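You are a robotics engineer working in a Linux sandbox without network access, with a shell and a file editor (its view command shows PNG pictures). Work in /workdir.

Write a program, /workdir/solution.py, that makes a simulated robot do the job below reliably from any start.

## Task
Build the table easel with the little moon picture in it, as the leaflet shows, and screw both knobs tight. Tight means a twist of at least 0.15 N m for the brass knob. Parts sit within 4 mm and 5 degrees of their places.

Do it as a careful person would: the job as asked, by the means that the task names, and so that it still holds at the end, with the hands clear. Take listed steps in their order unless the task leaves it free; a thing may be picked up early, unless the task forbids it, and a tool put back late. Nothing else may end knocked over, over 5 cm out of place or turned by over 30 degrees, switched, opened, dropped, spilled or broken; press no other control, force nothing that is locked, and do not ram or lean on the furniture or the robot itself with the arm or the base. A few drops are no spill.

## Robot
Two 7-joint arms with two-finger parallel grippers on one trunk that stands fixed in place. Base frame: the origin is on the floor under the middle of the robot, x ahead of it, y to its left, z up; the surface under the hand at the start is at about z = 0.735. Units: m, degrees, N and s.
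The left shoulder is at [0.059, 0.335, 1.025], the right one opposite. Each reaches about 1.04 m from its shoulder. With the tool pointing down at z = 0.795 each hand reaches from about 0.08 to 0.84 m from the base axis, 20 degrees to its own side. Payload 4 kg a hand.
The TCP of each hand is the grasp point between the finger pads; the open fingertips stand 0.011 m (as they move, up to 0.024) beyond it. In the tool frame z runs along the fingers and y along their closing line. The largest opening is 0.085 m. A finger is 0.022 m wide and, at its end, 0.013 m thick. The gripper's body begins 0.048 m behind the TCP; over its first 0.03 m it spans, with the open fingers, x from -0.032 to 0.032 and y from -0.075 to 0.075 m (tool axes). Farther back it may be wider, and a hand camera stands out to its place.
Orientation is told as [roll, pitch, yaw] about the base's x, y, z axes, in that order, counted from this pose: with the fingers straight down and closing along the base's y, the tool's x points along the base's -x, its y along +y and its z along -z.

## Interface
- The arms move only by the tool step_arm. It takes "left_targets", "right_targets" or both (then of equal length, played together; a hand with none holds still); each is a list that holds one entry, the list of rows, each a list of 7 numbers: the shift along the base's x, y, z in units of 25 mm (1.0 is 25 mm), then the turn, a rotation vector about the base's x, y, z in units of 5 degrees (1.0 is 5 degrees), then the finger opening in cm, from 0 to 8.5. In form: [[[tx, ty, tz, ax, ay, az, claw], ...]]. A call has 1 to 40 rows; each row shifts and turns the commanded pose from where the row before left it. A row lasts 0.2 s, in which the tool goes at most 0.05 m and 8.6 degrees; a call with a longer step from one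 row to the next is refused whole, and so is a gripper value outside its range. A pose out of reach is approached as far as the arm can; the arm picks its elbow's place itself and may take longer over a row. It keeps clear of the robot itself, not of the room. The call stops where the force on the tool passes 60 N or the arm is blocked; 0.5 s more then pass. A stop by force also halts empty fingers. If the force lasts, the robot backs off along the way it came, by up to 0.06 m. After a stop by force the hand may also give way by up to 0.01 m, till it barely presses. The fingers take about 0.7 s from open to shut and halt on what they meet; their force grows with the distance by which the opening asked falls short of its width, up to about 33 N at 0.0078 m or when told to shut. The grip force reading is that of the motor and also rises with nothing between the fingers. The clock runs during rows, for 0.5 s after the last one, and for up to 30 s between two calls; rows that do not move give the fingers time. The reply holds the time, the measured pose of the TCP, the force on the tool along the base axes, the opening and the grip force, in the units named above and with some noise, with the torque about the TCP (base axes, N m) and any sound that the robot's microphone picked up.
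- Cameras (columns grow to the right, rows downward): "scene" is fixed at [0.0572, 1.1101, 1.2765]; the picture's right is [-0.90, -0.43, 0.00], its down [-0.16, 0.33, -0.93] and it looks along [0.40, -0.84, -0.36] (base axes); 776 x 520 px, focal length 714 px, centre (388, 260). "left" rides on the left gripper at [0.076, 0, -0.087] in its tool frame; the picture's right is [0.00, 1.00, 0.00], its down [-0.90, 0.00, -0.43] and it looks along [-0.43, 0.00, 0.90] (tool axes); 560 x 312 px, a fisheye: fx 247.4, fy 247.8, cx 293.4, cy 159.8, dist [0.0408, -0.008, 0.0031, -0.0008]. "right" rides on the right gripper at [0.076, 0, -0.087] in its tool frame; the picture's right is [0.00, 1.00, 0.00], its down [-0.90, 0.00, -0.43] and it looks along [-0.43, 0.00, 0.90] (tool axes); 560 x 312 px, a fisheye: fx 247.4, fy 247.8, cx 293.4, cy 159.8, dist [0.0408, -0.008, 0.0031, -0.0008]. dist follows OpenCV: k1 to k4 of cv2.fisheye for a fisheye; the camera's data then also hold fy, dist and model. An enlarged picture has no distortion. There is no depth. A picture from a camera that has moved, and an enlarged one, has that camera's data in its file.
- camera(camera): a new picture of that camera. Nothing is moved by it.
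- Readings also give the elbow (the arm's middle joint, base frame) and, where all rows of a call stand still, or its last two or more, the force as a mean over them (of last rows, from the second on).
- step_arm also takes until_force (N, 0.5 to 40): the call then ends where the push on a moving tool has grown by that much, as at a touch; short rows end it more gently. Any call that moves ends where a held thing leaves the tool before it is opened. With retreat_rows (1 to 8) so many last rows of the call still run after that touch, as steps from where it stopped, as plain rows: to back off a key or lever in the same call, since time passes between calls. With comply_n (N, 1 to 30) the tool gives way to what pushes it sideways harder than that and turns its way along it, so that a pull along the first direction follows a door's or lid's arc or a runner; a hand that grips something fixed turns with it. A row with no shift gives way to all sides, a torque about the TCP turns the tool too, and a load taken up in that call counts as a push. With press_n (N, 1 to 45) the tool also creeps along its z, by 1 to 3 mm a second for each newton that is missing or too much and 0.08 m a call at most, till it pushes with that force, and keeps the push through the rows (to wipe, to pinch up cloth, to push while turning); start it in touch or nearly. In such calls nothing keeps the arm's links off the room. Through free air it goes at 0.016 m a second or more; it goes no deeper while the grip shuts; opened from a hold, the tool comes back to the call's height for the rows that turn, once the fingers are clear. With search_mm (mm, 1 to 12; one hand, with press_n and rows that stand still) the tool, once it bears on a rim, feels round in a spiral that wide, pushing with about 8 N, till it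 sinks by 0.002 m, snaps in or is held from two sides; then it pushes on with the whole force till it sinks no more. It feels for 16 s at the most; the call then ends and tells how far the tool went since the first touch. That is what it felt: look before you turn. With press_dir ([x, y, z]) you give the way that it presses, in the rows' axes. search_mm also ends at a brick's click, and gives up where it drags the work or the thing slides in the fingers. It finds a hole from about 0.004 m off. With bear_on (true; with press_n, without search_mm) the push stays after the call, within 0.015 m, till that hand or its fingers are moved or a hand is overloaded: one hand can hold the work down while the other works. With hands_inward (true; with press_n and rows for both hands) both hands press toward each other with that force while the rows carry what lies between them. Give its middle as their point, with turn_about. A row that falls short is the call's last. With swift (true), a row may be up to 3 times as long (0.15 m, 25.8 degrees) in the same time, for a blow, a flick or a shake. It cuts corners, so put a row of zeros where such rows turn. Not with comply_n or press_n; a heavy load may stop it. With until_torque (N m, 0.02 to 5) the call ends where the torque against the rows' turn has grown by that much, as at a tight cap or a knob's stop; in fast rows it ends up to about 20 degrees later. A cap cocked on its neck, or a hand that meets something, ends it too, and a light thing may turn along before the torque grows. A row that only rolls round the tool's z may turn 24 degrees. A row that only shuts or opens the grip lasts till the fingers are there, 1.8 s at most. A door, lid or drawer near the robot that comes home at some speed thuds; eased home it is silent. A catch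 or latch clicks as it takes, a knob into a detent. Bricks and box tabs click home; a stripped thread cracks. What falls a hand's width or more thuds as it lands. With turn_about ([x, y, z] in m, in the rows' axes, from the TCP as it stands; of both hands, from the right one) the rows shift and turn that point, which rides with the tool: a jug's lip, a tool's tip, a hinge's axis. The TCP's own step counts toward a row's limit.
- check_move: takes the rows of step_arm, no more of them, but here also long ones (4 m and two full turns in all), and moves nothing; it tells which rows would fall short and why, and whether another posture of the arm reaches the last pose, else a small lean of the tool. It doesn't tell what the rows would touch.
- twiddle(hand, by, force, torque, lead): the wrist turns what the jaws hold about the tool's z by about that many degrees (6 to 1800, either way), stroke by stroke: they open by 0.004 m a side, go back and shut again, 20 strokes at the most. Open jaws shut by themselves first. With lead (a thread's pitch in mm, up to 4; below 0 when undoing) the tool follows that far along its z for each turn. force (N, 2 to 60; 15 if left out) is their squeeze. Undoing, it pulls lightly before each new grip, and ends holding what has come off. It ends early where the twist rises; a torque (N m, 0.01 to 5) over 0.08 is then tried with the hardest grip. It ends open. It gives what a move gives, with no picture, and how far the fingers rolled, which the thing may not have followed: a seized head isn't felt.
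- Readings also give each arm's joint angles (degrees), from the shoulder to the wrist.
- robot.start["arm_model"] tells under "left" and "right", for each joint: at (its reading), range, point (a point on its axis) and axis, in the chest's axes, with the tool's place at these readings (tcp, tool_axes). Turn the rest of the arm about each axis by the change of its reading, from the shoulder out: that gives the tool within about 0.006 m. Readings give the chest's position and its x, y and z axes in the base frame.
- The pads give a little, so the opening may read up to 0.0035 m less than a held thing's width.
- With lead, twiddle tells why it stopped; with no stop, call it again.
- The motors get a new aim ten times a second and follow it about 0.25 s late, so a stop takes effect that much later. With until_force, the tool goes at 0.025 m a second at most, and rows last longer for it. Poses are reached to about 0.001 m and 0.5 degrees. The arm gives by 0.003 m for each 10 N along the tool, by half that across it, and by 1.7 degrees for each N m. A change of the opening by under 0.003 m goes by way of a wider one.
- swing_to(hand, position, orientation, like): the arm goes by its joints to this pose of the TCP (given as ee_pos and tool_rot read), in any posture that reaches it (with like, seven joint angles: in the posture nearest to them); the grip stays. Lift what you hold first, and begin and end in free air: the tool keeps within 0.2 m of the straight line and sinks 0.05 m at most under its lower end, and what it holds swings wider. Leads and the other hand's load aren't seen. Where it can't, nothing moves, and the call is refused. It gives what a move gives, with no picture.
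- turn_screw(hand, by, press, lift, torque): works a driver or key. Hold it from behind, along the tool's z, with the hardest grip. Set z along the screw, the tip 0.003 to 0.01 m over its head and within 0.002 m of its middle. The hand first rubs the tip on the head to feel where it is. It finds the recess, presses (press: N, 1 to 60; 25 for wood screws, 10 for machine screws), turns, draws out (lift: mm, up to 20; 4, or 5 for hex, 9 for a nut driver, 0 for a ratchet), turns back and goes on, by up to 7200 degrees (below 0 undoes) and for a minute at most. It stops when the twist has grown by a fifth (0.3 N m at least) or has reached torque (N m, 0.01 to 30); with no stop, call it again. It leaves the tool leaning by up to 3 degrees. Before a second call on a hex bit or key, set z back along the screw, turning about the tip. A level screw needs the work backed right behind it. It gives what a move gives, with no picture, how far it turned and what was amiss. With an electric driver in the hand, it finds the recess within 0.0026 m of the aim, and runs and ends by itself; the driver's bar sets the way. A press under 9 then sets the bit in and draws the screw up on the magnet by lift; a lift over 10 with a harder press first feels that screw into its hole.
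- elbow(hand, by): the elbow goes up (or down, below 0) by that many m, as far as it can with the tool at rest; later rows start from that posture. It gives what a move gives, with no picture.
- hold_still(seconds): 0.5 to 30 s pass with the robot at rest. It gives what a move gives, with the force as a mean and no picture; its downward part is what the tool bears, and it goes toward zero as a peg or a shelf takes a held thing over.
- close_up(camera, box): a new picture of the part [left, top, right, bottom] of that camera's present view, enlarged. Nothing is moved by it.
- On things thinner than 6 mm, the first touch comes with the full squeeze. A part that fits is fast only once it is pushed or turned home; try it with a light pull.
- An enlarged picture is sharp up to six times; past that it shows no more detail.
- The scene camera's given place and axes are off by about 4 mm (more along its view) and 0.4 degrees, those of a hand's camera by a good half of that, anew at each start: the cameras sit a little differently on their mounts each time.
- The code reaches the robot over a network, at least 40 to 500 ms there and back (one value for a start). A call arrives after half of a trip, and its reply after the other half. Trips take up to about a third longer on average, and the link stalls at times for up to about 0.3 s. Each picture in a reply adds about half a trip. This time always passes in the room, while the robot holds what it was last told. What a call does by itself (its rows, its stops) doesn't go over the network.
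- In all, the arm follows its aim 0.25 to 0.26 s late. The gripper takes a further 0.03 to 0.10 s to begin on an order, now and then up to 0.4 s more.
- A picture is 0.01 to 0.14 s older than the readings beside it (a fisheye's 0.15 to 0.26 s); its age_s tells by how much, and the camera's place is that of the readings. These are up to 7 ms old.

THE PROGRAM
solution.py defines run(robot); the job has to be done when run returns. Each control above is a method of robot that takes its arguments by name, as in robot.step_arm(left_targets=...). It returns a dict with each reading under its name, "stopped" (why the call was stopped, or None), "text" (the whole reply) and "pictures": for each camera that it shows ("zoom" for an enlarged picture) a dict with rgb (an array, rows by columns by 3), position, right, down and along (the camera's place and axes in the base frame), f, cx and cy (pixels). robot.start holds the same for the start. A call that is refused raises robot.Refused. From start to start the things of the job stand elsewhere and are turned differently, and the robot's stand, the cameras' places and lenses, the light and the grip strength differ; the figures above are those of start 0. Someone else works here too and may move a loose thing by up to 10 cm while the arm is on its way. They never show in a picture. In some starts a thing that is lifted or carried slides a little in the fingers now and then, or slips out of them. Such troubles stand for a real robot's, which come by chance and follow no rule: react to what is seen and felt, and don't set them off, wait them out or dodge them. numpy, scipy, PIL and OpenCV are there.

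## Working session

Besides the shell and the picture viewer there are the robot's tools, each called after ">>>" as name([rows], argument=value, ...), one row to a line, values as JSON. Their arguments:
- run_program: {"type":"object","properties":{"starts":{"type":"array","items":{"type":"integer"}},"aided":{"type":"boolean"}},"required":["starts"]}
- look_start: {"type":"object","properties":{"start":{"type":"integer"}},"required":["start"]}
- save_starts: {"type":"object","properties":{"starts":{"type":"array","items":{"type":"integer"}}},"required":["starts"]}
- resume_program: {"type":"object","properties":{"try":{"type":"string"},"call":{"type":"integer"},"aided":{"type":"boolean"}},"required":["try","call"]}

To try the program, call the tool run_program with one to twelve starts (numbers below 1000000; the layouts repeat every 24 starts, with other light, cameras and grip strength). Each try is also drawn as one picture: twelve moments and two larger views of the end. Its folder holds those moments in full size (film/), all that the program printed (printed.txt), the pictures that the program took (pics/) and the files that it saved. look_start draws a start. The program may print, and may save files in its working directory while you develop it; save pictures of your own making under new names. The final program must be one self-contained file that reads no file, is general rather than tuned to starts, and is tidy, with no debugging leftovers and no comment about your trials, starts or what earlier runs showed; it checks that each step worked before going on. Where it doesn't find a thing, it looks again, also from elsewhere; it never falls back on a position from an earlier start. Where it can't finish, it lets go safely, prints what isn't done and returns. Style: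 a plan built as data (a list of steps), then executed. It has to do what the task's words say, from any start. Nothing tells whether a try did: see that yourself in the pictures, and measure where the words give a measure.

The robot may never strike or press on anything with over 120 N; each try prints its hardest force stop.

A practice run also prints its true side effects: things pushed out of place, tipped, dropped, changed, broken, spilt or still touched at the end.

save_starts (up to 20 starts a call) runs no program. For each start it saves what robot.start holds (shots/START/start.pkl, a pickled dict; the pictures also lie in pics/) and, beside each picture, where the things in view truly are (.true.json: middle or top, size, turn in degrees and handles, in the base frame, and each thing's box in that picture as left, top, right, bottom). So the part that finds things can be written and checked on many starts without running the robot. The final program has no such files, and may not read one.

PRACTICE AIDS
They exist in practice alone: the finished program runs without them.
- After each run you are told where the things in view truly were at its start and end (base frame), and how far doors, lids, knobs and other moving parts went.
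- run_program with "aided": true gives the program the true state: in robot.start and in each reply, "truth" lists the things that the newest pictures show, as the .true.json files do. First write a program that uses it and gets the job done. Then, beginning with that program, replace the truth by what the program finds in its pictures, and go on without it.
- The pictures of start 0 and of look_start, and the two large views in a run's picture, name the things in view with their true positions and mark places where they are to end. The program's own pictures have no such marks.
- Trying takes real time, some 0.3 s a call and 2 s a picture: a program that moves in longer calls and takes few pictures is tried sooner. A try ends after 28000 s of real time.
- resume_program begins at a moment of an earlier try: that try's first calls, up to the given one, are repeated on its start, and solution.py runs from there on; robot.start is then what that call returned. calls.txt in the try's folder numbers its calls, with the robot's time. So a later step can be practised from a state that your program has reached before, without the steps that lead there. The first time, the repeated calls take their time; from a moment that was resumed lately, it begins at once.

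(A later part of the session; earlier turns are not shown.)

```bash
cd /workdir; cat src/60_finding.py src/80_plan.py
```

```text
# ---------------------------------------------------------------- finding the parts

KIT = (BASE, PICTURE, LEDGE, BAR, MAST, MAST, KNOB, KNOB)
MORE_SPOTS = ((0.25, 0.1), (0.25, 0.35), (0.05, 0.15), (0.1, -0.15), (0.1, -0.42), (0.3, 0.22), (0.12, 0.5))


def look_down(work, x, y, lean=0):
    """A wide picture of the table around a point, which is given from the table's front edge."""
    arm = work.arm_at(y)
    work.go(arm, arm.within_reach(viewpoint(np.array([work.edge + x, y, TABLE_Z]), 0.43, 0, lean, 180)))
    return work.picture(arm)


def find_table(work):
    """Find the table's front edge and the leaflet that stands on it."""
    views = []
    for x, y, yaw in ((0.55, 0.22, 90), (0.5, 0.25, 180)):
        for arm in work.arms:
            work.go(arm, viewpoint(np.array([x, y * arm.side, TABLE_Z]), 0.45, 0, 0, yaw * arm.side))
        views += [work.picture(arm) for arm in work.arms]
    table = best_fit(TABLE, [on_table(x, 0, 0) for x in np.arange(0.2, 0.7, 0.015)], views, Boxes(), 3.5,
                     spread=(20, 0.01, 0.01, 0.01, 0.01, 0.3))
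    if table is None:
        raise Trouble('the edge of the table is not in sight')
    work.edge = table[0, 3]
    for arm in work.arms:
        arm.park = viewpoint(np.array([work.edge + 0.15, 0.28 * arm.side, TABLE_Z]), 0.45, -45 * arm.side, 12, 180)
        work.park(arm)
    work.views = views + [work.picture(arm) for arm in work.arms]
    guesses = [on_table(work.edge + x, y, -90) for x in (0.21, 0.235) for y in np.arange(-0.45, 0.15, 0.02)]
    leaflet = best_fit(LEAFLET, guesses, work.views, Boxes(), 3.5, spread=(20, 20, 0.05, 0.02, 0.02, 3))
    if leaflet is None:
        raise Trouble('the leaflet is not in sight')
    work.leaflet = LEAFLET.boxes.at(leaflet)
    work.room = TABLE.boxes.at(on_table(work.edge, 0, 0)) + work.leaflet.grown(0.004)


def more_and_more(work, views):
    """The views as they are, and then again and again with one more, from another place."""
    yield views
    for spot in MORE_SPOTS:
        views.append(look_down(work, *spot, lean=10))
        yield views


def search_table(work, shape, views, part=None, tolerance=0.6):
    """Find a thing that rests on the table in its usual way."""
    for views in more_and_more(work, views):
        pose = search(shape, views, work.screens(part), work.area, tolerance)
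        if pose is not None:
            return pose
    raise Trouble(f'the {shape.name} is not in sight')


def calibrate(work, base, views):
    """Find how each camera sits on its hand, from near views of the base."""
    for arm in work.arms:
        for yaw, lean, azimuth in ((180, 15, 0), (90, 25, -90), (250, 10, -45)):
            work.go(arm, arm.within_reach(viewpoint(base.middle, 0.24, azimuth * arm.side, lean, yaw * arm.side)))
            views = views + [work.picture(arm, [base])]
        work.park(arm)
    base.pose = fit(BASE, base.pose, views, work.leaflet, windows=(8, 6, 4, 3, 2, 1, 1), calibrate=True)
    if min(support(BASE, base.pose, [view], work.leaflet, 1.5)[1] for view in views[-6:]) < ENOUGH_EDGES:
        raise Trouble('the base did not stay in its place')


def find_holder(work, views):
    """Fit the holder that the picture stands in; where it does not show well, it is taken to be right under it."""
    picture = work.one(PICTURE)
    standing = picture.pose
    if not work.all(HOLDER):
        work.parts.append(Part(HOLDER, standing))
    holder = work.one(HOLDER)
    holder.pose, holder.lost = HOLDER.laid(standing)[1], False
    picture.put(standing, None)
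    work.refit(holder, views, (3, 3, 0.05, 0.02, 0.02, 1), holder.pose,
               [shift(x * MM) for x in (0, 6, -6, 12, -12, 18, -18)], FINE)
    picture.put(standing, holder)


def find_parts(work):
    """Find every part of the kit, and note where other things stand."""
    views, work.views, work.parts = work.views, [], []
    for x, ys in ((0.16, (0.62, 0.42, 0.08)), (0.12, (-0.08, -0.42))):
        views += [look_down(work, x, y) for y in ys]
        work.park(work.arm_at(ys[0]))
    for shape in KIT:
        work.parts.append(Part(shape, search_table(work, shape, views, tolerance=3.5 if shape is BASE else 0.6)))
        if shape is BASE:
            calibrate(work, work.one(BASE), views)
        if shape is PICTURE:
            find_holder(work, views)
    work.room += clutter(views, work.solids() + work.leaflet, ((work.edge + 0.005, work.edge + 0.435), (-0.8, 0.9)))


# ---------------------------------------------------------------- finding a part again

# The slopes (degrees) and heights (mm) at which a part may come to lie: anywhere, and on the easel.
KNOB_PERCHES = ([(0, 0), (0, 12), (0, 30)], [(0, 50), (0, 62), (0, 170), (0, 182)])
SLAT_PERCHES = ([(0, 0), (0, 14), (6, 0), (13, 0), (22, 0)],
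                [(0, 50), (0, 62), (0, 180), (10, 35), (10, 48), (10, 165), (20, 11), (20, 28), (31, 0), (42, 0), (56, 0)])


def square_around(point):
    return [(at - 0.13, at + 0.13) for at in point[:2]]


def free_places(work, shape):
    taken = [part.place for part in work.all(shape)]
    return [place for place in FITTINGS[shape].places if not any(place is other for other in taken)]


def heights_in(shape):
    """From where to where over its place a part may be while it is on its way in."""
    return min(0.0, FITTINGS[shape].settling[2, 3]), FITTINGS[shape].entry


def caught_at(work, shape, pose):
    """The free place on the easel that a thing at this pose is part of the way into, or None."""
    for place in free_places(work, shape) if shape in FITTINGS else ():
        local = inverse(work.one(BASE).pose @ SEAT @ place) @ pose
        x, y, height = apply(local, shape.middle) - shape.middle
        low, high = heights_in(shape)
        if np.hypot(x, y) < 0.015 and low - 0.005 < height < high + 0.03 and local[2, 2] > 0.9:
            return place
    return None


def search_anyhow(work, part, views, area, ruled_out, roughly):
    """The pose of a part that may lie any way up, on other things or on its way into the easel; or None."""
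    shape, screens, seat = part.shape, work.screens(part), work.one(BASE).pose @ SEAT
    taken = work.room.at(shift(z=-0.005)) + ruled_out
    enough, lowest = (0.4, TABLE_Z - 0.012) if roughly else (0.6, TABLE_Z - 0.003)

    def allowed(pose):
        gap = shape.boxes.at(pose).gap(screens)
        rests = gap > -6 * MM and (gap < 8 * MM or shape.near(pose, shape.laid(pose)[1], 8 * MM, 12))
        return (apply(pose, shape.edges[:, 0])[:, 2].min() > lowest and has_room(shape, pose, taken)
                and (rests or caught_at(work, shape, pose) is not None))

    def likeliest(ways, where):
        stances = [(rest, slope, height * MM) for _, rest in shape.rests for slope, height in ways
                   if shape.boxes.at(rest).corners()[..., 2].max() < 0.05 or not (slope or height)]
        return list(itertools.islice(filter(allowed, guess(shape, stances, views, screens, where)), 100))

    low, high = KNOB_PERCHES if shape is KNOB else SLAT_PERCHES
    guesses = likeliest(low, area) + likeliest(high, square_around(seat[:3, 3]))
    guesses += [seat @ place @ shift(z=height) @ about(shape.middle, tilt) for place in free_places(work, shape)
                for height in np.arange(*np.add(heights_in(shape), (0, 0.012)), 0.011)
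                for tilt in (np.eye(4), spin(Y, 6), spin(Y, -6), spin(X, 12))]
    return best_fit(shape, guesses, views, screens, 0.8, allowed, enough, spread=ANYHOW,
                    windows=MEDIUM if shape is KNOB else COARSE)


def look_around(work, part):
    """Near pictures of a part, from three sides."""
    idle = [arm for arm in work.arms if not work.held(arm)]
    arm, views = max(idle, key=lambda arm: arm.slack(frame(part.middle) @ DOWN)), []
    for leans in ((10, 25), (35, 50), (35, 50)):
        work.aim(arm, [part], 0.27, leans, lambda sight: -sum(sight @ view.pose[:3, 2] for view in views))
        views.append(work.picture(arm, [part]))
    return views


def note_how_it_lies(work, part, views):
    """A part that was found may lie flat on the table, stand in its holder, or have dropped into its place."""
    flat, place = part.shape.laid(part.pose)[1], caught_at(work, part.shape, part.pose)
    if place is not None:
        in_base = SEAT @ FITTINGS[part.shape].settling @ place
        if sits(work, part, in_base, views):
            part.carrier, part.local, part.place = work.one(BASE), in_base, place
    elif part.shape.near(part.pose, flat, 2.5 * MM, 10):
        part.pose = flat
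        work.refit(part, views, NUDGED, windows=FINE)
        if part.shape is PICTURE and abs(flat[2, 3] - TABLE_Z - PICTURE.rest[2, 3]) < 0.1 * MM:
            find_holder(work, views)


def find_fallen(work, part, views):
    """Find a part however it lies: roughly from above, and then from near by."""
    ruled_out = Boxes()
    for views in more_and_more(work, views):
        pose = search_anyhow(work, part, views, work.area, ruled_out, roughly=True)
        for _ in range(3 if pose is not None else 0):
            part.put(pose, None)
            near = look_around(work, part)
            pose = search_anyhow(work, part, near, square_around(part.middle), Boxes(), roughly=False)
            if pose is None:
                ruled_out += part.boxes()
                break
            if np.linalg.norm(apply(pose, part.shape.middle) - part.middle) < 0.05:
                part.pose = pose
                return note_how_it_lies(work, part, near)
    raise Trouble(f'the {part.shape.name} is not in sight')


def has_moved(work, part, views):
    """Whether the views show the place of a loose part, but not the part."""
    screens, core = work.screens(part), apply(part.pose, part.shape.core)
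    in_sight = max(view.shows(core, screens).mean() for view in views) > 0.7
    return in_sight and support(work.whole(part), part.pose, views, screens, 2.0)[1] < 0.4


def review(work):
    """Get ready for a move: find the parts that are not where they were, and park the hands, empty."""
    idle = [arm for arm in work.arms if not work.held(arm)]
    for arm in idle:
        work.park(arm)
    views = [work.picture(arm) for arm in idle]
    for part in work.parts:
        if part.place is None and part.shape is not HOLDER and not any(map(part.rides, work.arms)):
            part.lost = part.lost or has_moved(work, part, views)
    picture, holder = work.one(PICTURE), work.one(HOLDER)
    if picture.carrier is holder:
        picture.lost = holder.lost = picture.lost or holder.lost
    if any(part.lost for part in work.parts) and work.one(BASE).carrier is None:
        work.refit(work.one(BASE), views)
    for part in work.parts:
        if part.lost and not any(map(part.rides, work.arms)):
            if part.shape in FITTINGS:
                find_fallen(work, part, views)
            else:
                part.pose = search_table(work, work.whole(part), views, part, 1.5)
            part.lost = False
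    for arm in work.arms:
        if work.held(arm):
            put_back(work, arm)
        work.park(arm)
    if len(idle) < len(work.arms):
        review(work)


# ---------------------------------------------------------------- the steps

def attempt(action, *arguments):
    try:
        action(*arguments)
    except Exception as trouble:
        print(f'  {trouble}')


def next_move(work, subject, choose):
    """The move that `choose` finds, or one that clears the way for it; if need be, in less easy postures.

    The last resort is to slide the half-built easel, away from the subject or into better reach.
    """
    def freed():
        with subject.supposed_at(subject.pose if subject.carrier else subject.shape.laid(subject.pose)[1]):
            fallen_flat = choose()
        return fallen_flat or choose()

    for bounds, elbows_low in ((EASY_JOINTS, False), (WIDE_JOINTS, False), (WIDE_JOINTS, True)):
        for arm in work.arms:
            arm.bounds = bounds
            if elbows_low:
                work.lower_elbow(arm)
        move = choose() or choose_clearing(work, subject, choose)
        if move:
            return move
    for arm in work.arms:
        work.park(arm)
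        arm.bounds = WIDE_JOINTS
    move = subject.shape is not BASE and choose_slide(work, freed)
    if not move:
        for arm in work.arms:
            arm.missed.clear()
        raise Trouble(f'there is no way to move the {subject.shape.name}')
    return move


def place_base(work):
    """Turn and shift the base to where the arms can build on it."""
    review(work)
    base = work.one(BASE)
    yaw = heading(base.pose[:3, 0])
    turns = [wrap(90 - yaw), 0, wrap(-90 - yaw)]
    carry(work, next_move(work, base, lambda: choose_shift(work, base, lambda: workable(work, 0.015), turns)))


def mount(work, shape):
    """Put one loose part of a kind in its place, or make a move that prepares for it."""
    def loose():
        return sorted((part for part in work.all(shape) if part.place is None), key=lambda part: part.middle[0])

    def choose():
        return first(way(work, part) for way in (choose_mounting, choose_staging) for part in loose())

    count = len(loose())
    review(work)
    if len(loose()) < count:
        return
    move = next_move(work, loose()[0], choose)
    if move.place is None:
        carry(work, move)
    else:
        pick_up(work, move)
        Insertion(work, move).carry_out()


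def screw_tight(work):
    """Take hold of a knob that sits loosely on its stud, and screw it tight."""
    review(work)
    base = work.one(BASE)
    knob = next(part for part in work.all(KNOB) if part.place is not None and not part.finished)
    ways_to_hold = holds(work, knob, MOUNTING_GRIPS[KNOB], 0.0)
    if not ways_to_hold:
        raise Trouble('the knob is out of reach')
    arm, grip = ways_to_hold[0].arm, ways_to_hold[0].grip
    work.aim(arm, [knob, base], 0.3, (30, 45), like=knob.pose @ grip.pose)
    if not see_easel(work, [work.picture(arm, [base])], ON_TABLE):
        base.lost = True
        raise Trouble('the easel is no longer where it was')
    work.go(arm, knob.pose @ grip.pose @ STAND_OFF)
    see_easel(work, [work.picture(arm, [base])], NUDGED)
    work.set_claw(arm, 0.045)
    in_base = SEAT @ knob.place
    try:
        work.settle(arm, knob.pose @ grip.pose @ shift(z=-0.03))
        if work.feel(arm, knob.pose @ grip.pose, 6) > 3 * MM:
            raise Trouble('the fingers do not get round the knob')
        run_down(work, arm, base.pose @ in_base @ grip.pose)
    finally:
        open_and_leave(work, arm, 0.045)
    work.refit(base, [work.picture(arm, [base])], pivot=frame(knob.middle), nudges=TURNED_ALONG)
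    if not confirm(work, arm, knob, in_base, []):
        raise Trouble('the knob does not sit down on the bar')
    knob.finished = True


def centre_picture(work):
    """See whether the picture still stands in the middle of the ledge, and slide it there if it does not."""
    review(work)
    picture = work.one(PICTURE)
    watcher = work.arm_at(picture.middle[1])
    offset = picture_offset(work, watcher)
    work.park(watcher)
    picture.finished = abs(offset) < OFF_CENTRE
    if not picture.finished:
        slide_picture(work, -offset)


def return_holder(work):
    review(work)
    holder = work.one(HOLDER)
    sites = [shift(-nearer) @ work.holder_home for nearer in (0, 0.012, 0.024)]
    carry(work, next_move(work, holder, lambda: first(choose_carry(work, holder, site) for site in sites)))


def lower_and_let_go(work, arm):
    """Lower the held part till it rests on something, and open the fingers."""
    work.feel(arm, shift(z=TABLE_Z - arm.pose[2, 3]) @ arm.pose, 3)
    release(work, arm, work.held(arm).origin[2])


def clear_hands(work):
    """Put down whatever is held and park both hands."""
    for arm in work.arms:
        for way_down in (put_back, lower_and_let_go):
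            if work.held(arm):
                attempt(way_down, work, arm)
        if arm.park is not None:
            attempt(work.park, arm)


# ---------------------------------------------------------------- the plan

def in_place(shape, count):
    return lambda work: sum(part.place is not None for part in work.all(shape)) >= count


def finished(shape, count):
    return lambda work: sum(part.finished for part in work.all(shape)) >= count


def parts_are_found(work):
    return len(work.parts) > len(KIT)


def base_is_set(work):
    return parts_are_found(work) and (work.mounted(work.one(BASE)) or workable(work, 0.008))


def holder_is_home(work):
    home = work.holder_home
    return home is None or all(holder.carrier is None and distance(holder.pose, home) < 0.035
                               and angle_between(holder.pose, home) < 18 for holder in work.all(HOLDER))


Step = namedtuple('Step', 'words action arguments done')
MOST_TRIES = 12
PLAN = [
    Step('find the table', find_table, (), lambda work: len(work.leaflet.poses) > 0),
    Step('find the parts', find_parts, (), parts_are_found),
    Step('set the base within reach', place_base, (), base_is_set),
    Step('put in the first mast', mount, (MAST,), in_place(MAST, 1)),
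    Step('put in the second mast', mount, (MAST,), in_place(MAST, 2)),
    Step('slide the ledge down the masts', mount, (LEDGE,), in_place(LEDGE, 1)),
    Step('stand the picture on the ledge', mount, (PICTURE,), in_place(PICTURE, 1)),
    Step('put the top bar on the studs', mount, (BAR,), in_place(BAR, 1)),
    Step('put the first knob on its stud', mount, (KNOB,), in_place(KNOB, 1)),
    Step('screw the first knob tight', screw_tight, (), finished(KNOB, 1)),
    Step('put the second knob on its stud', mount, (KNOB,), in_place(KNOB, 2)),
    Step('screw the second knob tight', screw_tight, (), finished(KNOB, 2)),
    Step('put the picture holder back', return_holder, (), holder_is_home),
    Step('see that the picture stands in the middle', centre_picture, (), finished(PICTURE, 1)),
]


def run(robot):
    """Work at the first step of the plan that is not done, till all are or one has been tried too often."""
    work, tries = Workplace(robot), Counter()
    while (step := first(step for step in PLAN if not step.done(work))) and tries[step.words] < MOST_TRIES:
        print(step.words)
        tries[step.words] += 1
        attempt(step.action, work, *step.arguments)
    clear_hands(work)
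    if step:
        print('not done:', '; '.join(later.words for later in PLAN[PLAN.index(step):]
                                     if later is step or not later.done(work)))
```

```bash
cd /workdir; cat src/40_workplace.py; cat dev/kcp.py; cat dev/why.py
```

```text
# ---------------------------------------------------------------- the workplace

WIDE = [143, 0, 443, 200]
MARGIN = 0.012


class Part:
    """A part of the job. Its pose is kept relative to what carries it: a hand, a part, or nothing."""

    def __init__(self, shape, pose, carrier=None):
        self.shape, self.place, self.origin, self.lost, self.finished = shape, None, None, False, False
        self.put(pose, carrier)

    def put(self, pose, carrier):
        self.carrier, self.local = carrier, inverse(carrier.pose) @ pose if carrier else pose

    @property
    def pose(self):
        return self.carrier.pose @ self.local if self.carrier else self.local

    @pose.setter
    def pose(self, pose):
        self.put(pose, self.carrier)

    @property
    def middle(self):
        return apply(self.pose, self.shape.middle)

    def boxes(self):
        return self.shape.boxes.at(self.pose)

    @contextmanager
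    def supposed_at(self, pose):
        """Plan as if the part were at another pose."""
        real, self.pose = self.pose, pose
        try:
            yield
        finally:
            self.pose = real

    def rides(self, thing):
        return thing in (self, self.carrier) or (isinstance(self.carrier, Part) and self.carrier.rides(thing))


class Workplace:
    """The robot, and what it knows of the table and the parts."""

    def __init__(self, robot):
        self.robot = robot
        self.arms = [Arm(name, robot.start) for name in ('left', 'right')]
        self.parts, self.views, self.gripped, self.holder_home = [], [], {}, None
        self.edge, self.leaflet, self.room = None, Boxes(), Boxes.spans((130, 1000, -900, 900, 0, 900))

    # What is where.

    def all(self, shape):
        return [part for part in self.parts if part.shape is shape]

    def one(self, shape):
        return self.all(shape)[0]

    def loose(self):
        """The parts that lie about on the table and could be set aside."""
        return [part for part in self.parts if part.carrier is None and part.shape not in (BASE, PICTURE)]

    @contextmanager
    def without(self, parts):
        """Plan as if these parts were not there."""
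        everything = self.parts
        self.parts = [part for part in everything if not any(map(part.rides, parts))]
        try:
            yield
        finally:
            self.parts = everything

    def held(self, arm):
        return next((part for part in self.parts if part.carrier is arm), None)

    def arm_at(self, y):
        return self.arms[0 if y >= 0 else 1]

    def other(self, arm):
        return self.arms[arm is self.arms[0]]

    def solids(self, *without):
        """The boxes of the parts, but for the given things and all that they carry."""
        return Boxes.join(part.boxes() for part in self.parts if not any(map(part.rides, without)))

    def load(self, thing):
        """The boxes of all the parts that move with a hand or a part, in its own frame."""
        return Boxes.join(part.boxes() for part in self.parts if part.rides(thing)).at(inverse(thing.pose))

    def obstacles(self, arm, *without):
        return self.room + self.other(arm).boxes() + self.solids(arm, *without)

    def mounted(self, part):
        return [other for other in self.parts if other.carrier is part and other.place is not None]

    def whole(self, part):
        """A part as it shows: with all that is mounted on it, or as thin as the fingers squeeze it."""
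        if part.shape is PICTURE and part.carrier in self.arms:
            return picture_shape(part.carrier.width / MM, moon_radii=())
        riders = [(other.shape, other.local) for other in self.mounted(part)]
        return part.shape.carrying(riders) if riders else part.shape

    def screens(self, part):
        """What may hide a part from a camera."""
        return Boxes.join(other.shape.inner.at(other.pose) for other in self.parts
                          if other not in (part, *self.mounted(part)) and not other.lost) + self.leaflet

    @property
    def area(self):
        return (self.edge - 0.01, self.edge + 0.44), (-0.66, 0.66)

    # Moving.

    def order(self, mover, control, aim=None, **arguments):
        """Call a control that moves an arm, take in the readings and notice what has left the fingers."""
        try:
            reply = getattr(self.robot, control)(**arguments)
        except self.robot.Refused as refusal:
            raise Trouble(f'the robot refused: {refusal}') from refusal
        for arm in self.arms:
            arm.read(reply)
        mover.arrived(None if reply['stopped'] else aim)
        for arm, width in list(self.gripped.items()):
            if arm.width < max(width - 3.5 * MM, width / 2) or 'left the tool' in (reply['stopped'] or ''):
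                part = self.let_go(arm)
                part.pose, part.lost = part.origin[0], True
                self.set_claw(arm, min(OPEN, width + 0.008))
                raise Trouble(f'the {part.shape.name} slipped out of the fingers')
        return reply

    def let_go(self, arm, carrier=None):
        part = self.held(arm)
        part.put(part.pose, carrier)
        self.gripped.pop(arm, None)
        return part

    def drive(self, arm, path, rest=1, **options):
        """Follow a path; returns why the arm was stopped, if it was."""
        path = path + path[-1:] * rest
        for leg in (path[k:k + 40] for k in range(0, len(path), 40)):
            aim = None if {'press_n', 'comply_n'} & set(options) else leg[-1]
            reply = self.order(arm, 'step_arm', aim, **{f'{arm.name}_targets': [arm.rows(leg)]}, **options)
            if reply['stopped']:
                return reply['stopped']
        return None

    def set_claw(self, arm, opening):
        if abs(opening - arm.claw) > 3 * MM:
            arm.claw = opening
            self.drive(arm, [arm.aim], rest=0)

    def settle(self, arm, goal, pace=0.015):
        """Go straight to a pose nearby, and again if the tool has come to rest too far from it."""
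        for _ in range(4):
            if self.drive(arm, glide(arm.aim, goal, step=pace, angle=4)):
                raise Trouble(f'the {arm.name} arm was stopped')
            if distance(arm.pose, goal) < 1.2 * MM and angle_between(arm.pose, goal) < 0.45:
                break

    def feel(self, arm, goal, force, pace=0.005, **options):
        """Shift toward a pose, without turning, till the push grows by `force`; returns the way that is left."""
        start, end = arm.aim[:3, 3], goal[:3, 3]
        path = np.linspace(start, end, 2 + int(np.linalg.norm(end - start) / pace))[1:]
        stopped = self.drive(arm, [frame(point, arm.aim[:3, :3]) for point in path], rest=0, until_force=force, **options)
        return (end - arm.pose[:3, 3]) @ unit(end - start) if stopped else 0.0

    def go(self, arm, goal):
        """Go to a pose by a clear way."""
        found = self.way(arm, goal)
        if found is None:
            raise Trouble(f'the {arm.name} arm has no clear way')
        self.travel(arm, found[0])

    def way(self, arm, goal):
        moving, obstacles = hand_boxes(arm.width) + self.load(arm), self.obstacles(arm)
        return route(arm, arm.aim, arm.joints, goal, moving, obstacles) or detour(arm, goal, moving, obstacles)

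    def travel(self, arm, path):
        """Follow a free path, raising the elbow wherever it has sunk."""
        while path:
            track = itertools.accumulate(path, arm.step, initial=arm.joints)
            count = next((k for k, joints in enumerate(track) if k and arm.has_sunk(joints)), None)
            leg, path = path[:count], path[count or len(path):]
            if self.drive(arm, leg) or distance(arm.pose, leg[-1]) > 0.012:
                arm.missed.append((leg + path)[-1])
                raise Trouble(f'the {arm.name} arm did not get through')
            if count:
                self.order(arm, 'elbow', arm.aim, hand=arm.name, by=0.4)

    def rise(self, arm, height):
        """Draw a hand straight up to a height, gently, whatever the posture of its arm."""
        if height > arm.pose[2, 3]:
            self.feel(arm, arm.within_reach(shift(z=height - arm.pose[2, 3]) @ arm.pose), 8)
        if arm.pose[2, 3] < height - 0.04:
            raise Trouble(f'the {arm.name} arm cannot get clear')

    def park(self, arm):
        """Bring an empty hand to its place over the table, in the arm's usual posture."""
        def parked():
            return distance(arm.pose, arm.park) < 0.01 and angle_between(arm.pose, arm.park) < 3

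        if not parked():
            found = self.way(arm, arm.park)
            if found:
                self.travel(arm, found[0])
            else:
                self.rise(arm, arm.park[2, 3] + 0.04)
        self.set_claw(arm, OPEN)
        arm.stance, arm.bounds = 0.0, EASY_JOINTS
        if not parked() or np.abs(arm.joints - arm.posture).max() > 30:
            turn = Rotation.from_matrix((arm.park @ DOWN)[:3, :3]).as_euler('xyz', degrees=True)
            self.order(arm, 'swing_to', hand=arm.name, position=arm.park[:3, 3].tolist(), orientation=turn.tolist(),
                       like=EASY_POSTURE.tolist())
            arm.posture = arm.joints

    def lower_elbow(self, arm):
        """Take the other stance, in which the wrist can reach poses that it cannot with the elbow high."""
        self.order(arm, 'elbow', arm.aim, hand=arm.name, by=-0.07)
        arm.stance = arm.droop(arm.joints)

    # Seeing.

    def picture(self, arm, subjects=()):
        """An enlarged picture of these parts, or a wide one."""
        box = WIDE
        if subjects:
            lens = self.robot.start['pictures'][arm.name]
            rays = unit(apply(inverse(arm.pose @ HAND_CAMERA), self.corners(subjects)))
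            pixels = lens['f'] * unit(rays[:, :2]) * np.arccos(rays[:, 2:]) + (lens['cx'], lens['cy'])
            middle = ((pixels.max(0) + pixels.min(0)) / 2).clip((190, 45), (400, 265))
            half = (np.ptp(pixels, axis=0) / 2).clip(45, 150)
            box = np.r_[middle - half, middle + half].clip(0, (560, 312, 560, 312)).astype(int).tolist()
        own, other = (HAND_BODY + finger_boxes(arm.width)).at(arm.pose), self.other(arm)
        blockers = own + (HAND_BODY + CAMERA_BODY + finger_boxes(other.width)).at(other.pose)
        zoom = self.robot.close_up(camera=arm.name, box=box)['pictures']['zoom']
        return View(zoom, arm.mount, blockers + other.link_boxes(other.joints))

    def corners(self, parts):
        return Boxes.join(self.whole(part).boxes.at(part.pose) for part in parts).grown(0.012).corners().reshape(-1, 3)

    def aim(self, arm, subjects, away, leans, merit=lambda sight: 0.0, like=None, keep_off=Boxes(), aside=-0.1):
        """Bring a camera to where it sees the parts well, if there is such a place; `merit` rates a line of sight."""
        corners = self.corners(subjects)
        target, like = (corners.max(0) + corners.min(0)) / 2, arm.pose if like is None else like
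        shapes = [(self.whole(part), part.pose, self.screens(part) + self.other(arm).boxes()) for part in subjects]
        obstacles, options = self.obstacles(arm) + keep_off, []
        for lean, azimuth in itertools.product(leans, range(0, 360, 20)):
            eye = (viewpoint(target, away, azimuth, lean, 0) @ HAND_CAMERA)[:3, 3]
            seen = [1 - screen.hide(apply(pose, shape.outline(apply(inverse(pose), eye))[0]), eye).mean()
                    for shape, pose, screen in shapes]
            worth = seen[0] + np.mean(seen) + merit(unit(target - eye))
            for yaw, more in itertools.product(range(0, 360, 30), (0, 0.07)):
                pose = viewpoint(target, away + more, azimuth, lean, yaw)
                if arm.side * (apply(pose, -WRIST_BACK * Z) - target)[1] > aside:
                    options.append((angle_between(pose, like) / 400 + arm.strain(pose) + 5 * more - worth, pose))
        hand = hand_boxes(OPEN)
        clear = (pose for cost, pose in sorted(options, key=lambda option: option[0])
                 if cost < np.inf and hand.at(pose).gap(obstacles) > 0.025)
        found = first(route(arm, arm.aim, arm.joints, pose, hand, obstacles) for pose in itertools.islice(clear, 60))
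        if found:
            self.set_claw(arm, OPEN)
            self.travel(arm, found[0])

    def refit(self, part, views, spread=ON_TABLE, pivot=None, nudges=(np.eye(4),), windows=COARSE):
        """Correct a part's pose from the views; returns the share of its edges found, 0 if it is not about there."""
        pivot = frame(part.middle) if pivot is None else pivot
        shape, screens, tolerance = self.whole(part), self.screens(part), 1.5 if self.mounted(part) else 0.8
        guesses = [pivot @ nudge @ inverse(pivot) @ part.pose for nudge in nudges]
        pose = best_fit(shape, guesses, views, screens, tolerance, spread=spread, pivot=pivot, windows=windows)
        if pose is None:
            return 0.0
        part.pose = pose
        return support(shape, pose, views, screens, tolerance)[1]


# ---------------------------------------------------------------- planning

def rehearse(arm, joints, path, moving, obstacles, margin, limits=None):
    """The joint angles at the end of a path, or None if the arm would not get through it clear."""
    for pose in path:
        if moving.at(pose).gap(obstacles, 0.02) < (margin if distance(pose, path[0]) < 0.04 else max(margin, -MM)):
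            return None
    track = arm.follow(joints, path, arm.bounds if limits is None else limits)
    if track is None or any(arm.link_boxes(step).gap(obstacles, 0.02) < 0.005 for step in track[::-2]):
        return None
    return track[-1]


def margin_between(start, goal, moving, obstacles):
    """The clearance to keep on the way: the usual one, unless one end of the way has less."""
    return min(MARGIN, *(moving.at(pose).gap(obstacles) - MM for pose in (start, goal)))


def route(arm, start, joints, goal, moving, obstacles):
    """A plain, clear path from one pose to another, with the joint angles at its end, or None."""
    def raised(pose, height):
        return arm.within_reach(shift(z=max(0.0, height - pose[2, 3])) @ pose)

    def upright(pose):
        return arm.within_reach(frame(pose[:3, 3], (spin(Z, swing_twist(pose)[1]) @ DOWN)[:3, :3]))

    if moving.at(goal).gap(obstacles) < 0 or arm.slack(goal) < 0:
        return None
    margin, top = margin_between(start, goal, moving, obstacles), max(start[2, 3], goal[2, 3])
    ways = [[goal]] + [[raised(start, top + more), raised(goal, top + more), goal] for more in (0, 0.022, 0.06, 0.12)]
    for height in (max(top + 0.05, 0.95), 1.1):
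        up, over = raised(start, height), raised(goal, height)
        ways.append([up, upright(up), upright(over), over, goal])
    for long_way, way in itertools.product((False, True), ways):
        path = []
        for a, b in zip([start, *way], way):
            if distance(a, b) > MM or angle_between(a, b) > 0.5 or b is goal:
                path += path[-1:] + glide(a, b, long_way and abs(wrap(swing_twist(a)[1] - swing_twist(b)[1])) > 1)
        end = rehearse(arm, joints, path, moving, obstacles, margin)
        if end is not None:
            return path, end
    return None


def detour(arm, goal, moving, obstacles, tries=500):
    """A clear path by way of random poses, using the joints' whole range; or None."""
    if moving.at(goal).gap(obstacles) < 0 or arm.slack(goal) < 0:
        return None
    dice, margin = np.random.default_rng(0), margin_between(arm.aim, goal, moving, obstacles)
    reached = [([arm.aim], arm.joints)]
    for _ in range(tries):
        path, joints = reached[int(len(reached) * dice.random() ** 2)]
        swing, twist = swing_twist(path[-1])
        axes = rodrigues(swing * dice.random() ** 0.5) @ (spin(Z, twist + dice.normal(0, 50)) @ DOWN)[:3, :3]
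        around = (path[-1] if dice.random() < 0.7 else goal)[:3, 3]
        leg = glide(path[-1], frame(around + dice.normal((0, 0.02 * arm.side, 0.06), 0.06), axes))
        joints = rehearse(arm, joints, leg, moving, obstacles, margin, arm.limits)
        if joints is not None:
            reached.append((path + leg + leg[-1:], joints))
            for long_way in (False, True):
                rest = glide(leg[-1], goal, long_way)
                end = rehearse(arm, joints, rest, moving, obstacles, margin, arm.limits)
                if end is not None:
                    return reached[-1][0][1:] + rest, end
    return None


"""kin sim from a real checkpoint: kcp.py RUN CP"""
from kin import *
import rl,why
def from_cp(r,n):
    w=rl.checkpoint(r,n); f=Fake(w.start); f.work=w; w.robot=f; w.note=[]; w.views=[]
    for a in w.arms: b=f.arms[a.name]; b.joints,b.pose,b.width=a.joints.copy(),a.pose.copy(),a.width
    return w
def go_on(w,most=22):
    t0=time.time(); tries=Counter()
    while (st:=first(st for st in PLAN if not st.done(w))) and tries[st.words]<4:
        tries[st.words]+=1
        try: st.action(w,*st.arguments)
        except Trouble as e: w.note.append('[%s]'%e)
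    print('FAIL' if st else 'ok',' '.join(w.note),'cpu%d'%(time.time()-t0))
if __name__=='__main__': go_on(from_cp(sys.argv[1],int(sys.argv[2])))
from rl import *
import collections
def ftool(p):
    sw,tw=swing_twist(p); return '(%d,%d,%d lean%d az%d tw%d)'%(*p[:3,3]*1e3,np.degrees(np.linalg.norm(sw)),heading(p[:3,2]),tw)
def why_follow(arm,joints,path):
    for k,g in enumerate(path):
        tr=arm.follow(joints,[g],arm.bounds)
        if tr is None: return 'row %d/%d %s j=%s'%(k,len(path),'slack' if arm.slack(g)<0 else 'joint',joints.round().astype(int))
        joints=tr[0]
def blocker(work,arm,part,grip,poses):
    h=hand_boxes(min(OPEN,grip.width+.008))+finger_boxes(grip.width)
    things=[('room',work.room),('arm',work.other(arm).boxes())]+[(p.shape.name,p.boxes()) for p in work.parts if not p.rides(part)]
    return '+'.join(n for n,b in things if min(h.at(p).gap(b) for p in poses)<=.0004)
def explain(work,part,grips,tgts,way,rise,n=4):
      for arm in work.arms:
        ob=work.obstacles(arm,part); load=work.load(part); C=collections.Counter(); shown=0
        for gi,grip in enumerate(grips):
          for t in tgts:
            picks,puts=picking(part.pose,grip,rise),placing(t,grip,way)
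            if max(map(arm.strain,picks))>99: C['pick '+('reach' if min(map(arm.slack,picks))<.004 else 'strain')]+=1; continue
            if not room_to_open(arm,grip,picks,ob): C['pick '+blocker(work,arm,part,grip,picks)]+=1; continue
            if hand_boxes(grip.width+.008).at(grip.pose).gap(load)<=0: C['self']+=1; continue
            if max(map(arm.strain,puts))>99: C['put '+('reach' if min(map(arm.slack,puts))<.004 else 'strain')]+=1; continue
            if not room_to_open(arm,grip,puts,ob): C['put '+blocker(work,arm,part,grip,puts)]+=1; continue
            C['static ok']+=1
            if shown<n:
                shown+=1; f=route(arm,arm.pose,arm.joints,picks[0],hand_boxes(OPEN),ob+load.at(part.pose))
                if not f: print('   ',gi,'no route to pick',ftool(picks[0]),hand_boxes(OPEN).at(picks[0]).gap(ob),[why_follow(arm,arm.joints,glide(arm.pose,picks[0],lw)) for lw in(0,1)]); continue
                j=arm.follow(f[1],picks[1:],arm.bounds); j=j[-1] if j else f[1]
                g=route(arm,picks[-1],j,puts[0],hand_boxes(grip.width)+load.at(inverse(grip.pose)),ob)
                print('   ',gi,'pick j',j.round(),ftool(puts[0]),'carry',g and g[1].round(), '' if g else [why_follow(arm,j,glide(picks[-1],puts[0],lw)) for lw in(0,1)], g and why_follow(arm,g[1],[p for a,b in zip(puts,puts[1:]) for p in glide(a,b)]))
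        print(arm.name,arm.joints.round(),dict(C))
def explain_mount(work,fitting,part):
    print('base',work.one(BASE).pose[:2,3],heading(work.one(BASE).pose[:3,0]),part.shape.name,part.pose[:2,3])
    for place in fitting.places:
        if not any(place is p.place for p in work.parts): explain(work,part,MOUNTING_GRIPS[part.shape],targets(fitting,work.one(BASE).pose,place),fitting.way,fitting.rise*Z)
```

```bash
cd /workdir; cat src/70_mounting.py
```

```text
# ---------------------------------------------------------------- mounting

Fitting = namedtuple('Fitting', 'shape places settling turns way entry rise')
SAG = shift(z=-SOCKET_DEPTH / 2) @ spin(X, -0.65) @ shift(z=SOCKET_DEPTH / 2)
SHOULDER = MAST_LENGTH - SOCKET_DEPTH
THREAD = 0.005
LAST_SLIDE = 0.045  # The hand's camera would meet the masts, so the ledge slides the last of its way by itself.
PROBES = ((0, 1.6), (0, -1.6), (1.6, 0.6), (-1.6, 0.6), (0, 3.2), (0, -3.2))
FITTINGS = {fitting.shape: fitting for fitting in (
    Fitting(MAST, [shift(x, 0, -SOCKET_DEPTH) for x in MAST_X], SAG, (0, 90, 180, 270),
            [(0, 0, 0.075), (0, 0, 0.048)], SOCKET_DEPTH, 0.04),
    Fitting(LEDGE, [shift(0, 0.0008, LAST_SLIDE)], shift(z=-LAST_SLIDE), [0],
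            [(0, 0, 0.175 - LAST_SLIDE), (0, 0, 0.157 - LAST_SLIDE)], SHOULDER - LAST_SLIDE, 0.04),
    Fitting(PICTURE, [SAG @ shift(0, -0.015, PLATE)], shift(y=0.0005), [0],
            [(0, -0.03, 0.04), (0, -0.005, 0.02)], 0.006, 0.045),
    Fitting(BAR, [SAG @ shift(z=SHOULDER - 0.006)], shift(y=0.0008), [0],
            [(0, 0, 0.06), (0, 0, 0.038)], STUD_LENGTH, 0.04),
    Fitting(KNOB, [SAG @ shift(x, 0, SHOULDER + PLATE) for x in MAST_X], shift(z=THREAD), ALL_ROUND,
            [(0, 0, 0.045), (0, 0, 0.022)], STUD_LENGTH - PLATE, 0.04),
)}


def targets(fitting, base_pose, place):
    return [base_pose @ SEAT @ place @ spin(Z, turn) for turn in fitting.turns]


def workable(work, spare):
    """Whether, with the base where it is, each part can be brought to its place with so much reach to spare."""
    base_pose = work.one(BASE).pose
    built = BASE.boxes.at(base_pose)

    def can_put(arm, fitting, place):
        standing = work.room + built + (work.one(PICTURE).boxes() if fitting.shape in (MAST, LEDGE) else Boxes())
        puts = ((grip, placing(target, grip, fitting.way)) for grip in MOUNTING_GRIPS[fitting.shape]
                for target in targets(fitting, base_pose, place))
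        return any(min(map(arm.slack, poses)) > spare and room_to_open(arm, grip, poses, standing)
                   for grip, poses in puts)

    for fitting in FITTINGS.values():
        spots = [part.middle for part in work.all(fitting.shape)]
        arms = [arm for arm in work.arms if all(arm.slack(frame(spot) @ DOWN) > 0.02 for spot in spots)]
        arms = arms or [work.arm_at(np.mean(spots, axis=0)[1])]
        for place in far_first(fitting.places, base_pose, arms[0]):
            if not any(can_put(arm, fitting, place) for arm in arms):
                return False
            built += fitting.shape.boxes.at(base_pose @ SEAT @ fitting.settling @ place)
    return True


def far_first(places, base_pose, arm):
    return sorted(places, key=lambda place: -distance(base_pose @ place, frame(arm.shoulder)))


def choose_mounting(work, part):
    """A move that takes a loose part to a free place on the easel, or None."""
    base, fitting = work.one(BASE), FITTINGS[part.shape]
    ways_to_hold = holds(work, part, MOUNTING_GRIPS[part.shape], fitting.rise)
    return first(choose_move(work, part, ways_to_hold, targets(fitting, base.pose, place), fitting.way, place)
                 for place in far_first(free_places(work, part.shape), base.pose, work.arm_at(part.middle[1])))


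def choose_staging(work, part):
    """A move that rights a part, or sets it, or the holder with it, where it can be mounted from; or None."""
    def suits():
        handy = work.arm_at(part.middle[1]).slack(frame(part.middle + 0.08 * Z) @ DOWN) > 0.015
        return handy and choose_mounting(work, part)

    if part.shape.laid(part.pose)[0]:
        return choose_righting(work, part)
    return choose_shift(work, part.carrier or part, suits)


def see_easel(work, views, spread):
    return work.refit(work.one(BASE), views, spread, windows=COARSE if spread is ON_TABLE else MEDIUM)


def sits(work, part, in_base, views):
    """Whether the views show a part at this pose on the easel."""
    base = work.one(BASE)
    work.refit(base, views, (4, 4, 0.05, 0.02, 0.02, 3), windows=COARSE[1:])
    target, tilt = base.pose @ in_base, 0.02 if part.shape is KNOB else 2
    play = 5 if part.shape is PICTURE else 0
    guesses = [target @ shift(x * MM) for x in sorted({0, play, -play}, key=abs)] + [part.pose]
    middle = target @ frame(part.shape.middle)
    pose = best_fit(part.shape, guesses, views, work.screens(part), 1.0, spread=(2 + play, 2, 3, tilt, tilt, tilt),
                    pivot=middle, windows=MEDIUM)
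    return (pose is not None and part.shape.near(pose, target, 3.5 * MM, 4)
            and not (play and abs(apply(inverse(middle) @ pose, part.shape.middle)[0]) > 2.5 * MM))


class Insertion:
    """A held part on its way into its place, with the other hand's camera watching."""

    def __init__(self, work, move):
        self.work, self.fitting, self.move = work, FITTINGS[move.part.shape], move
        self.arm, self.part, self.watcher, self.base = move.arm, move.part, work.other(move.arm), work.one(BASE)
        self.in_base = inverse(self.base.pose) @ move.target
        self.settled = SEAT @ self.fitting.settling @ inverse(SEAT) @ self.in_base

    def tool_at(self, *offset):
        """The tool's pose that holds the part at an offset from its place."""
        return self.base.pose @ self.in_base @ shift(*offset) @ inverse(self.part.local)

    @property
    def height(self):
        """How high the part is over its place."""
        return (inverse(self.base.pose @ self.in_base) @ self.part.pose)[2, 3]

    def tool_over(self, height):
        """The tool's pose after a straight move along the way in, till the part is so high over its place."""
        up = self.move.target[:3, 2]
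        return shift(*up * (height - self.height + (self.arm.pose - self.arm.aim)[:3, 3] @ up)) @ self.arm.aim

    def watch(self, merit=None):
        """A picture of the part and the easel; with a merit, from a new place that is good by it."""
        subjects = [self.part, self.base]
        if merit:
            put = self.base.pose @ self.in_base @ self.move.grip.pose
            swept = Boxes.join(hand_boxes(OPEN).at(pose) for pose in (put, put @ STAND_OFF))
            self.work.aim(self.watcher, subjects, 0.33, (35, 50, 65), merit, keep_off=swept, aside=0.12)
        return self.work.picture(self.watcher, subjects)

    def watch_across(self, view):
        return self.watch(lambda sight: -1.5 * abs(sight @ view.pose[:3, 2]))

    def line_up(self):
        """Bring the part just over its place, measuring the easel and how the part sits in the fingers."""
        work, arm, part = self.work, self.arm, self.part
        watched = self.watch(lambda sight: 0.5 * abs(sight @ arm.pose[:3, 1]))
        self.measure([work.picture(arm, [part]), watched], ON_TABLE)
        work.settle(arm, self.tool_at(*self.fitting.way[0]))
        work.settle(arm, self.tool_at(*self.fitting.way[1]))
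        views = [work.picture(arm, [part]), self.watch()]
        views.append(self.watch_across(views[-1]))
        self.measure(views, NUDGED)
        check_way_round(work, part, views)
        work.settle(arm, self.tool_at(0, 0, self.fitting.way[1][2]))

    def measure(self, views, spread):
        """Fit the easel and the held part; where one is not plain to see, look from elsewhere."""
        for again in (True, True, False):
            self.base.lost = not see_easel(self.work, views, spread)
            if not self.base.lost and self.measure_grip(views):
                return
            if again:
                views = [views[0], *views[2:], self.watch_across(views[-1])]
        self.part.lost = not self.base.lost
        raise Trouble(f'the {(self.base if self.base.lost else self.part).shape.name} is not plain to see')

    def measure_grip(self, views):
        """Fit the held part; it is to be gripped anew if it has slid so far that it cannot go in like that."""
        work, arm, part, grip = self.work, self.arm, self.part, self.move.grip
        before, seen = part.local, find_in_hand(work, arm, views)
        if not part.shape.near(part.local, inverse(grip.pose), 3.5 * MM, 7):
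            poses = placing(self.base.pose @ self.in_base, grip._replace(pose=inverse(part.local)), self.fitting.way)
            if part.shape is KNOB or not room_to_open(arm, grip, poses, work.obstacles(arm)):
                raise Trouble(f'the {part.shape.name} has slid in the fingers')
        if part.shape is PICTURE:
            part.local = part.local @ shift(overhang(part.pose, views[0]))
            seen = work.refit(part, views, IN_HAND, arm.pose, windows=FINE[1:])
        if part.shape is KNOB:
            part.local = before
            work.refit(part, views, SQUARE_IN_HAND, arm.pose, windows=FINE)
        return seen or part.shape is KNOB

    def press(self, path, force, **options):
        self.work.drive(self.arm, path, press_n=force, press_dir=(-self.move.target[:3, 2]).tolist(), **options)

    def rock(self, sunk):
        """Move the part round in small rings under a light push, for as long as that makes it sink."""
        for radius in (1.2, 1.8, 1.2, 1.8):
            height, axes = self.height, frame(axes=self.move.target[:3, :3])
            ring = [apply(axes @ spin(Z, angle), radius * MM * X) for angle in range(0, 361, 45)]
            self.press([shift(*offset) @ self.arm.aim for offset in ring] + [self.arm.aim], 3)
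            if not sunk < self.height < height - MM:
                break

    def ease_in(self):
        """Feel round for the way in where the part has caught on a rim; True if it then sank.

        Only a mast is held firmly enough for the robot's own search; the others are set down anew a little aside.
        """
        work, arm, caught, sunk = self.work, self.arm, self.arm.aim, max(self.height - 0.012, 0.003)
        if self.part.shape is MAST:
            self.press([arm.aim], 10, rest=2, search_mm=3)
            if self.height < sunk:
                work.drive(arm, glide(arm.aim, frame(arm.aim[:3, 3], caught[:3, :3]), angle=1.5))
            return self.height < sunk
        self.rock(sunk)
        for x, y in PROBES:
            if self.height > sunk:
                up, aside = (self.move.target[:3, :3] @ offset * MM for offset in ((0, 0, 2.5), (x, y, 2.5)))
                work.drive(arm, glide(arm.aim, shift(*up) @ caught) + [shift(*aside) @ caught], rest=2)
                work.feel(arm, self.tool_over(max(self.height - 0.008, 0.002)), 2.5, 0.0006)
                self.rock(sunk)
        return self.height < sunk

    def push_home(self):
        """Slide the part down to its place; True once it is there."""
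        entry = self.fitting.entry
        stages = (entry + 0.003, 4, 0.005), (max(entry - 0.006, 0.002), 2.5, 0.0006), (0.002, 6, 0.004), (0.002, 6, 0.004)
        for height, force, pace in stages:
            if self.height > height + 2 * MM and self.work.feel(self.arm, self.tool_over(height), force, pace) > MM:
                if not self.ease_in():
                    return False
        if self.height < 5 * MM and self.part.shape is not LEDGE:
            self.press([self.arm.aim], 10, rest=7)
        return abs(self.height) < 5 * MM

    def start_thread(self):
        """Set the knob on its stud and give it a first turn; True if it went on."""
        work, arm, entry = self.work, self.arm, self.fitting.entry
        work.park(self.watcher)
        roll(work, arm, -STROKE - arm.wrist, until_torque=0.3)
        above = apply(self.base.pose @ self.in_base, (entry + 0.003) * Z)
        work.settle(arm, shift(*above - self.part.pose[:3, 3]) @ arm.pose)
        if work.feel(arm, self.tool_over(0), 3, pace=0.0007) > entry - 0.002:
            work.drive(arm, [arm.aim], rest=2, press_n=8, search_mm=3)
        if self.height > entry - MM:
            return False
        work.drive(arm, [arm.aim @ shift(z=0.8 * MM)])
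        roll(work, arm, STROKE - arm.wrist, until_torque=0.1)
        return True

    def carry_out(self):
        work, arm, part = self.work, self.arm, self.part
        work.go(arm, self.tool_at(*self.fitting.way[0]))
        for _ in range(3):
            self.line_up()
            if self.start_thread() if part.shape is KNOB else self.push_home():
                break
            work.settle(arm, self.tool_over(self.fitting.way[1][2]))
            work.settle(arm, self.tool_at(*self.fitting.way[0]))
        else:
            raise Trouble(f'the {part.shape.name} does not go in')
        release(work, arm, self.move.grip, self.base)
        if not confirm(work, arm, part, self.settled, [self.watch()] if part.shape is not KNOB else []):
            part.put(part.pose, None)
            part.lost = True
            raise Trouble(f'the {part.shape.name} does not sit in its place')
        part.place = self.move.place


def confirm(work, arm, part, in_base, views):
    """Whether a part that the hand has just let go of sits on the easel, seen from several places if need be."""
    base = work.one(BASE)
    for leans in (None, (45, 60), (25,)):
        if leans:
            work.aim(arm, [part, base], 0.3, leans, lambda sight: -abs(sight @ views[-1].pose[:3, 2]))
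        views = views + [work.picture(arm, [part, base])]
        if sits(work, part, in_base, views):
            part.local = in_base
            return True
    return False


# ---------------------------------------------------------------- the picture on the finished easel

OFF_CENTRE = 2.5 * MM
ALONG_LEDGE = (4, 0.5, 0.5, 0.3, 0.3, 0.3)
EDGE_GRIPS = [grip for side in BOTH_WAYS
              for grip in pinches(spin(Z, side) @ shift(0.06, 0, 0.055) @ spin(Y, 90), 0.015, MIDDLE, BOTH_WAYS,
                                  (45, -45, 60, -60, 25, -25), beyond=0)]


def picture_offset(work, arm):
    """How far along the ledge the picture stands from its middle."""
    def face_on_and_new(sight):
        return abs(sight @ base.pose[:3, 1]) - sum(max(0.0, sight @ view.pose[:3, 2]) ** 4 for view in views)

    base, picture, views = work.one(BASE), work.one(PICTURE), []
    slides = [shift(x * MM) for x in (0, 4, -4, 8, -8)]
    for _ in range(4):
        work.aim(arm, [picture, base], 0.3, (35, 50, 65), face_on_and_new)
        views.append(work.picture(arm, [picture, base]))
        if len(views) > 1 and all(see_easel(work, views, spread)
                                  and work.refit(picture, views, ALONG_LEDGE, picture.pose, slides, FINE)
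                                  for spread in (ON_TABLE, NUDGED)):
            return picture.local[0, 3]
    raise Trouble('the picture is not plain to see')


def slide_picture(work, way):
    """Pinch one side of the picture and slide it so far along the ledge."""
    picture = work.one(PICTURE)
    hold = first(hold for hold in holds(work, picture, EDGE_GRIPS, 0.0)
                 if work.way(hold.arm, picture.pose @ hold.grip.pose @ STAND_OFF))
    if not hold:
        raise Trouble('the sides of the picture are out of reach')
    arm, pinch = hold.arm, picture.pose @ hold.grip.pose
    opening = room_to_open(arm, hold.grip, [pinch], work.obstacles(arm, picture))
    work.go(arm, pinch @ STAND_OFF)
    work.set_claw(arm, opening)
    work.settle(arm, pinch @ shift(z=-0.03))
    if work.feel(arm, pinch, 3) < 3 * MM:
        work.set_claw(arm, GENTLE)
        work.feel(arm, shift(*picture.pose[:3, 0] * way) @ arm.aim, 4, pace=0.001)
    open_and_leave(work, arm, opening)


# ---------------------------------------------------------------- the knobs

STROKE = 145
STEADYING = 7
TIGHT, TIGHT_ENOUGH = 0.23, 0.185
TURNED_ALONG = [spin(Z, -angle) for angle in range(0, 48, 4)]


def roll(work, arm, angle, pace=10, **options):
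    """Turn the hand about its own axis; returns why it was stopped, if it was."""
    angles = np.linspace(0, angle, 2 + int(abs(angle) / pace))[1:]
    return work.drive(arm, [arm.aim @ spin(Z, a) for a in angles], rest=0, **options)


def regrip(work, arm, seated, wrist):
    """Let go of the knob, turn the last joint back to an angle and grip again, well above the bar."""
    work.drive(arm, [arm.pose], rest=0)
    work.set_claw(arm, 0.036)
    if arm.has_sunk(arm.joints):
        work.order(arm, 'elbow', arm.aim, hand=arm.name, by=0.4)
    work.settle(arm, arm.pose @ shift(z=(inverse(arm.pose) @ seated)[2, 3] - 0.004))
    if arm.wrist > wrist + 20:
        roll(work, arm, wrist - arm.wrist, until_torque=0.3)
    work.set_claw(arm, 0.0)
    if arm.width < 0.02:
        raise Trouble('the knob is not between the fingers')


def tighten(work, arm, seated, earlier):
    """Turn a knob on in small steps, reading the twist after each; True once it is tight.

    The hand presses on the knob meanwhile, so that the easel does not turn along. Where the fingers slip
    round the knob short of TIGHT, the highest twists of this and the earlier grips count.
    """
    for _ in range(4):
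        regrip(work, arm, seated, 0)
        work.drive(arm, [arm.aim], rest=5, press_n=STEADYING)
        twists = [0.0] * 4
        while (inverse(arm.pose) @ seated)[2, 3] > 0 and arm.wrist < 120 and sum(np.greater(twists, TIGHT_ENOUGH)) < 8:
            roll(work, arm, 8 if np.mean(twists[-2:]) < 0.08 else 3, press_n=STEADYING)
            twists.append(-arm.torque @ arm.pose[:3, 2])
            if np.mean(twists[-3:]) > TIGHT:
                return True
        earlier += twists
        if np.mean(sorted(earlier)[-5:]) > TIGHT_ENOUGH:
            return True
        if len(twists) > 10 and np.mean(twists[-4:]) < 0.07:
            break
    return False


def run_down(work, arm, seated):
    """Turn a knob down its thread, more slowly toward its end, and then tight."""
    twists = []
    for stroke in range(1, 19):
        regrip(work, arm, seated, -STROKE)
        if roll(work, arm, STROKE - arm.wrist, 10 if stroke < 7 else 5, until_torque=0.08) or stroke % 9 == 0:
            if tighten(work, arm, seated, twists):
                return
    raise Trouble('the knob does not come tight')
```

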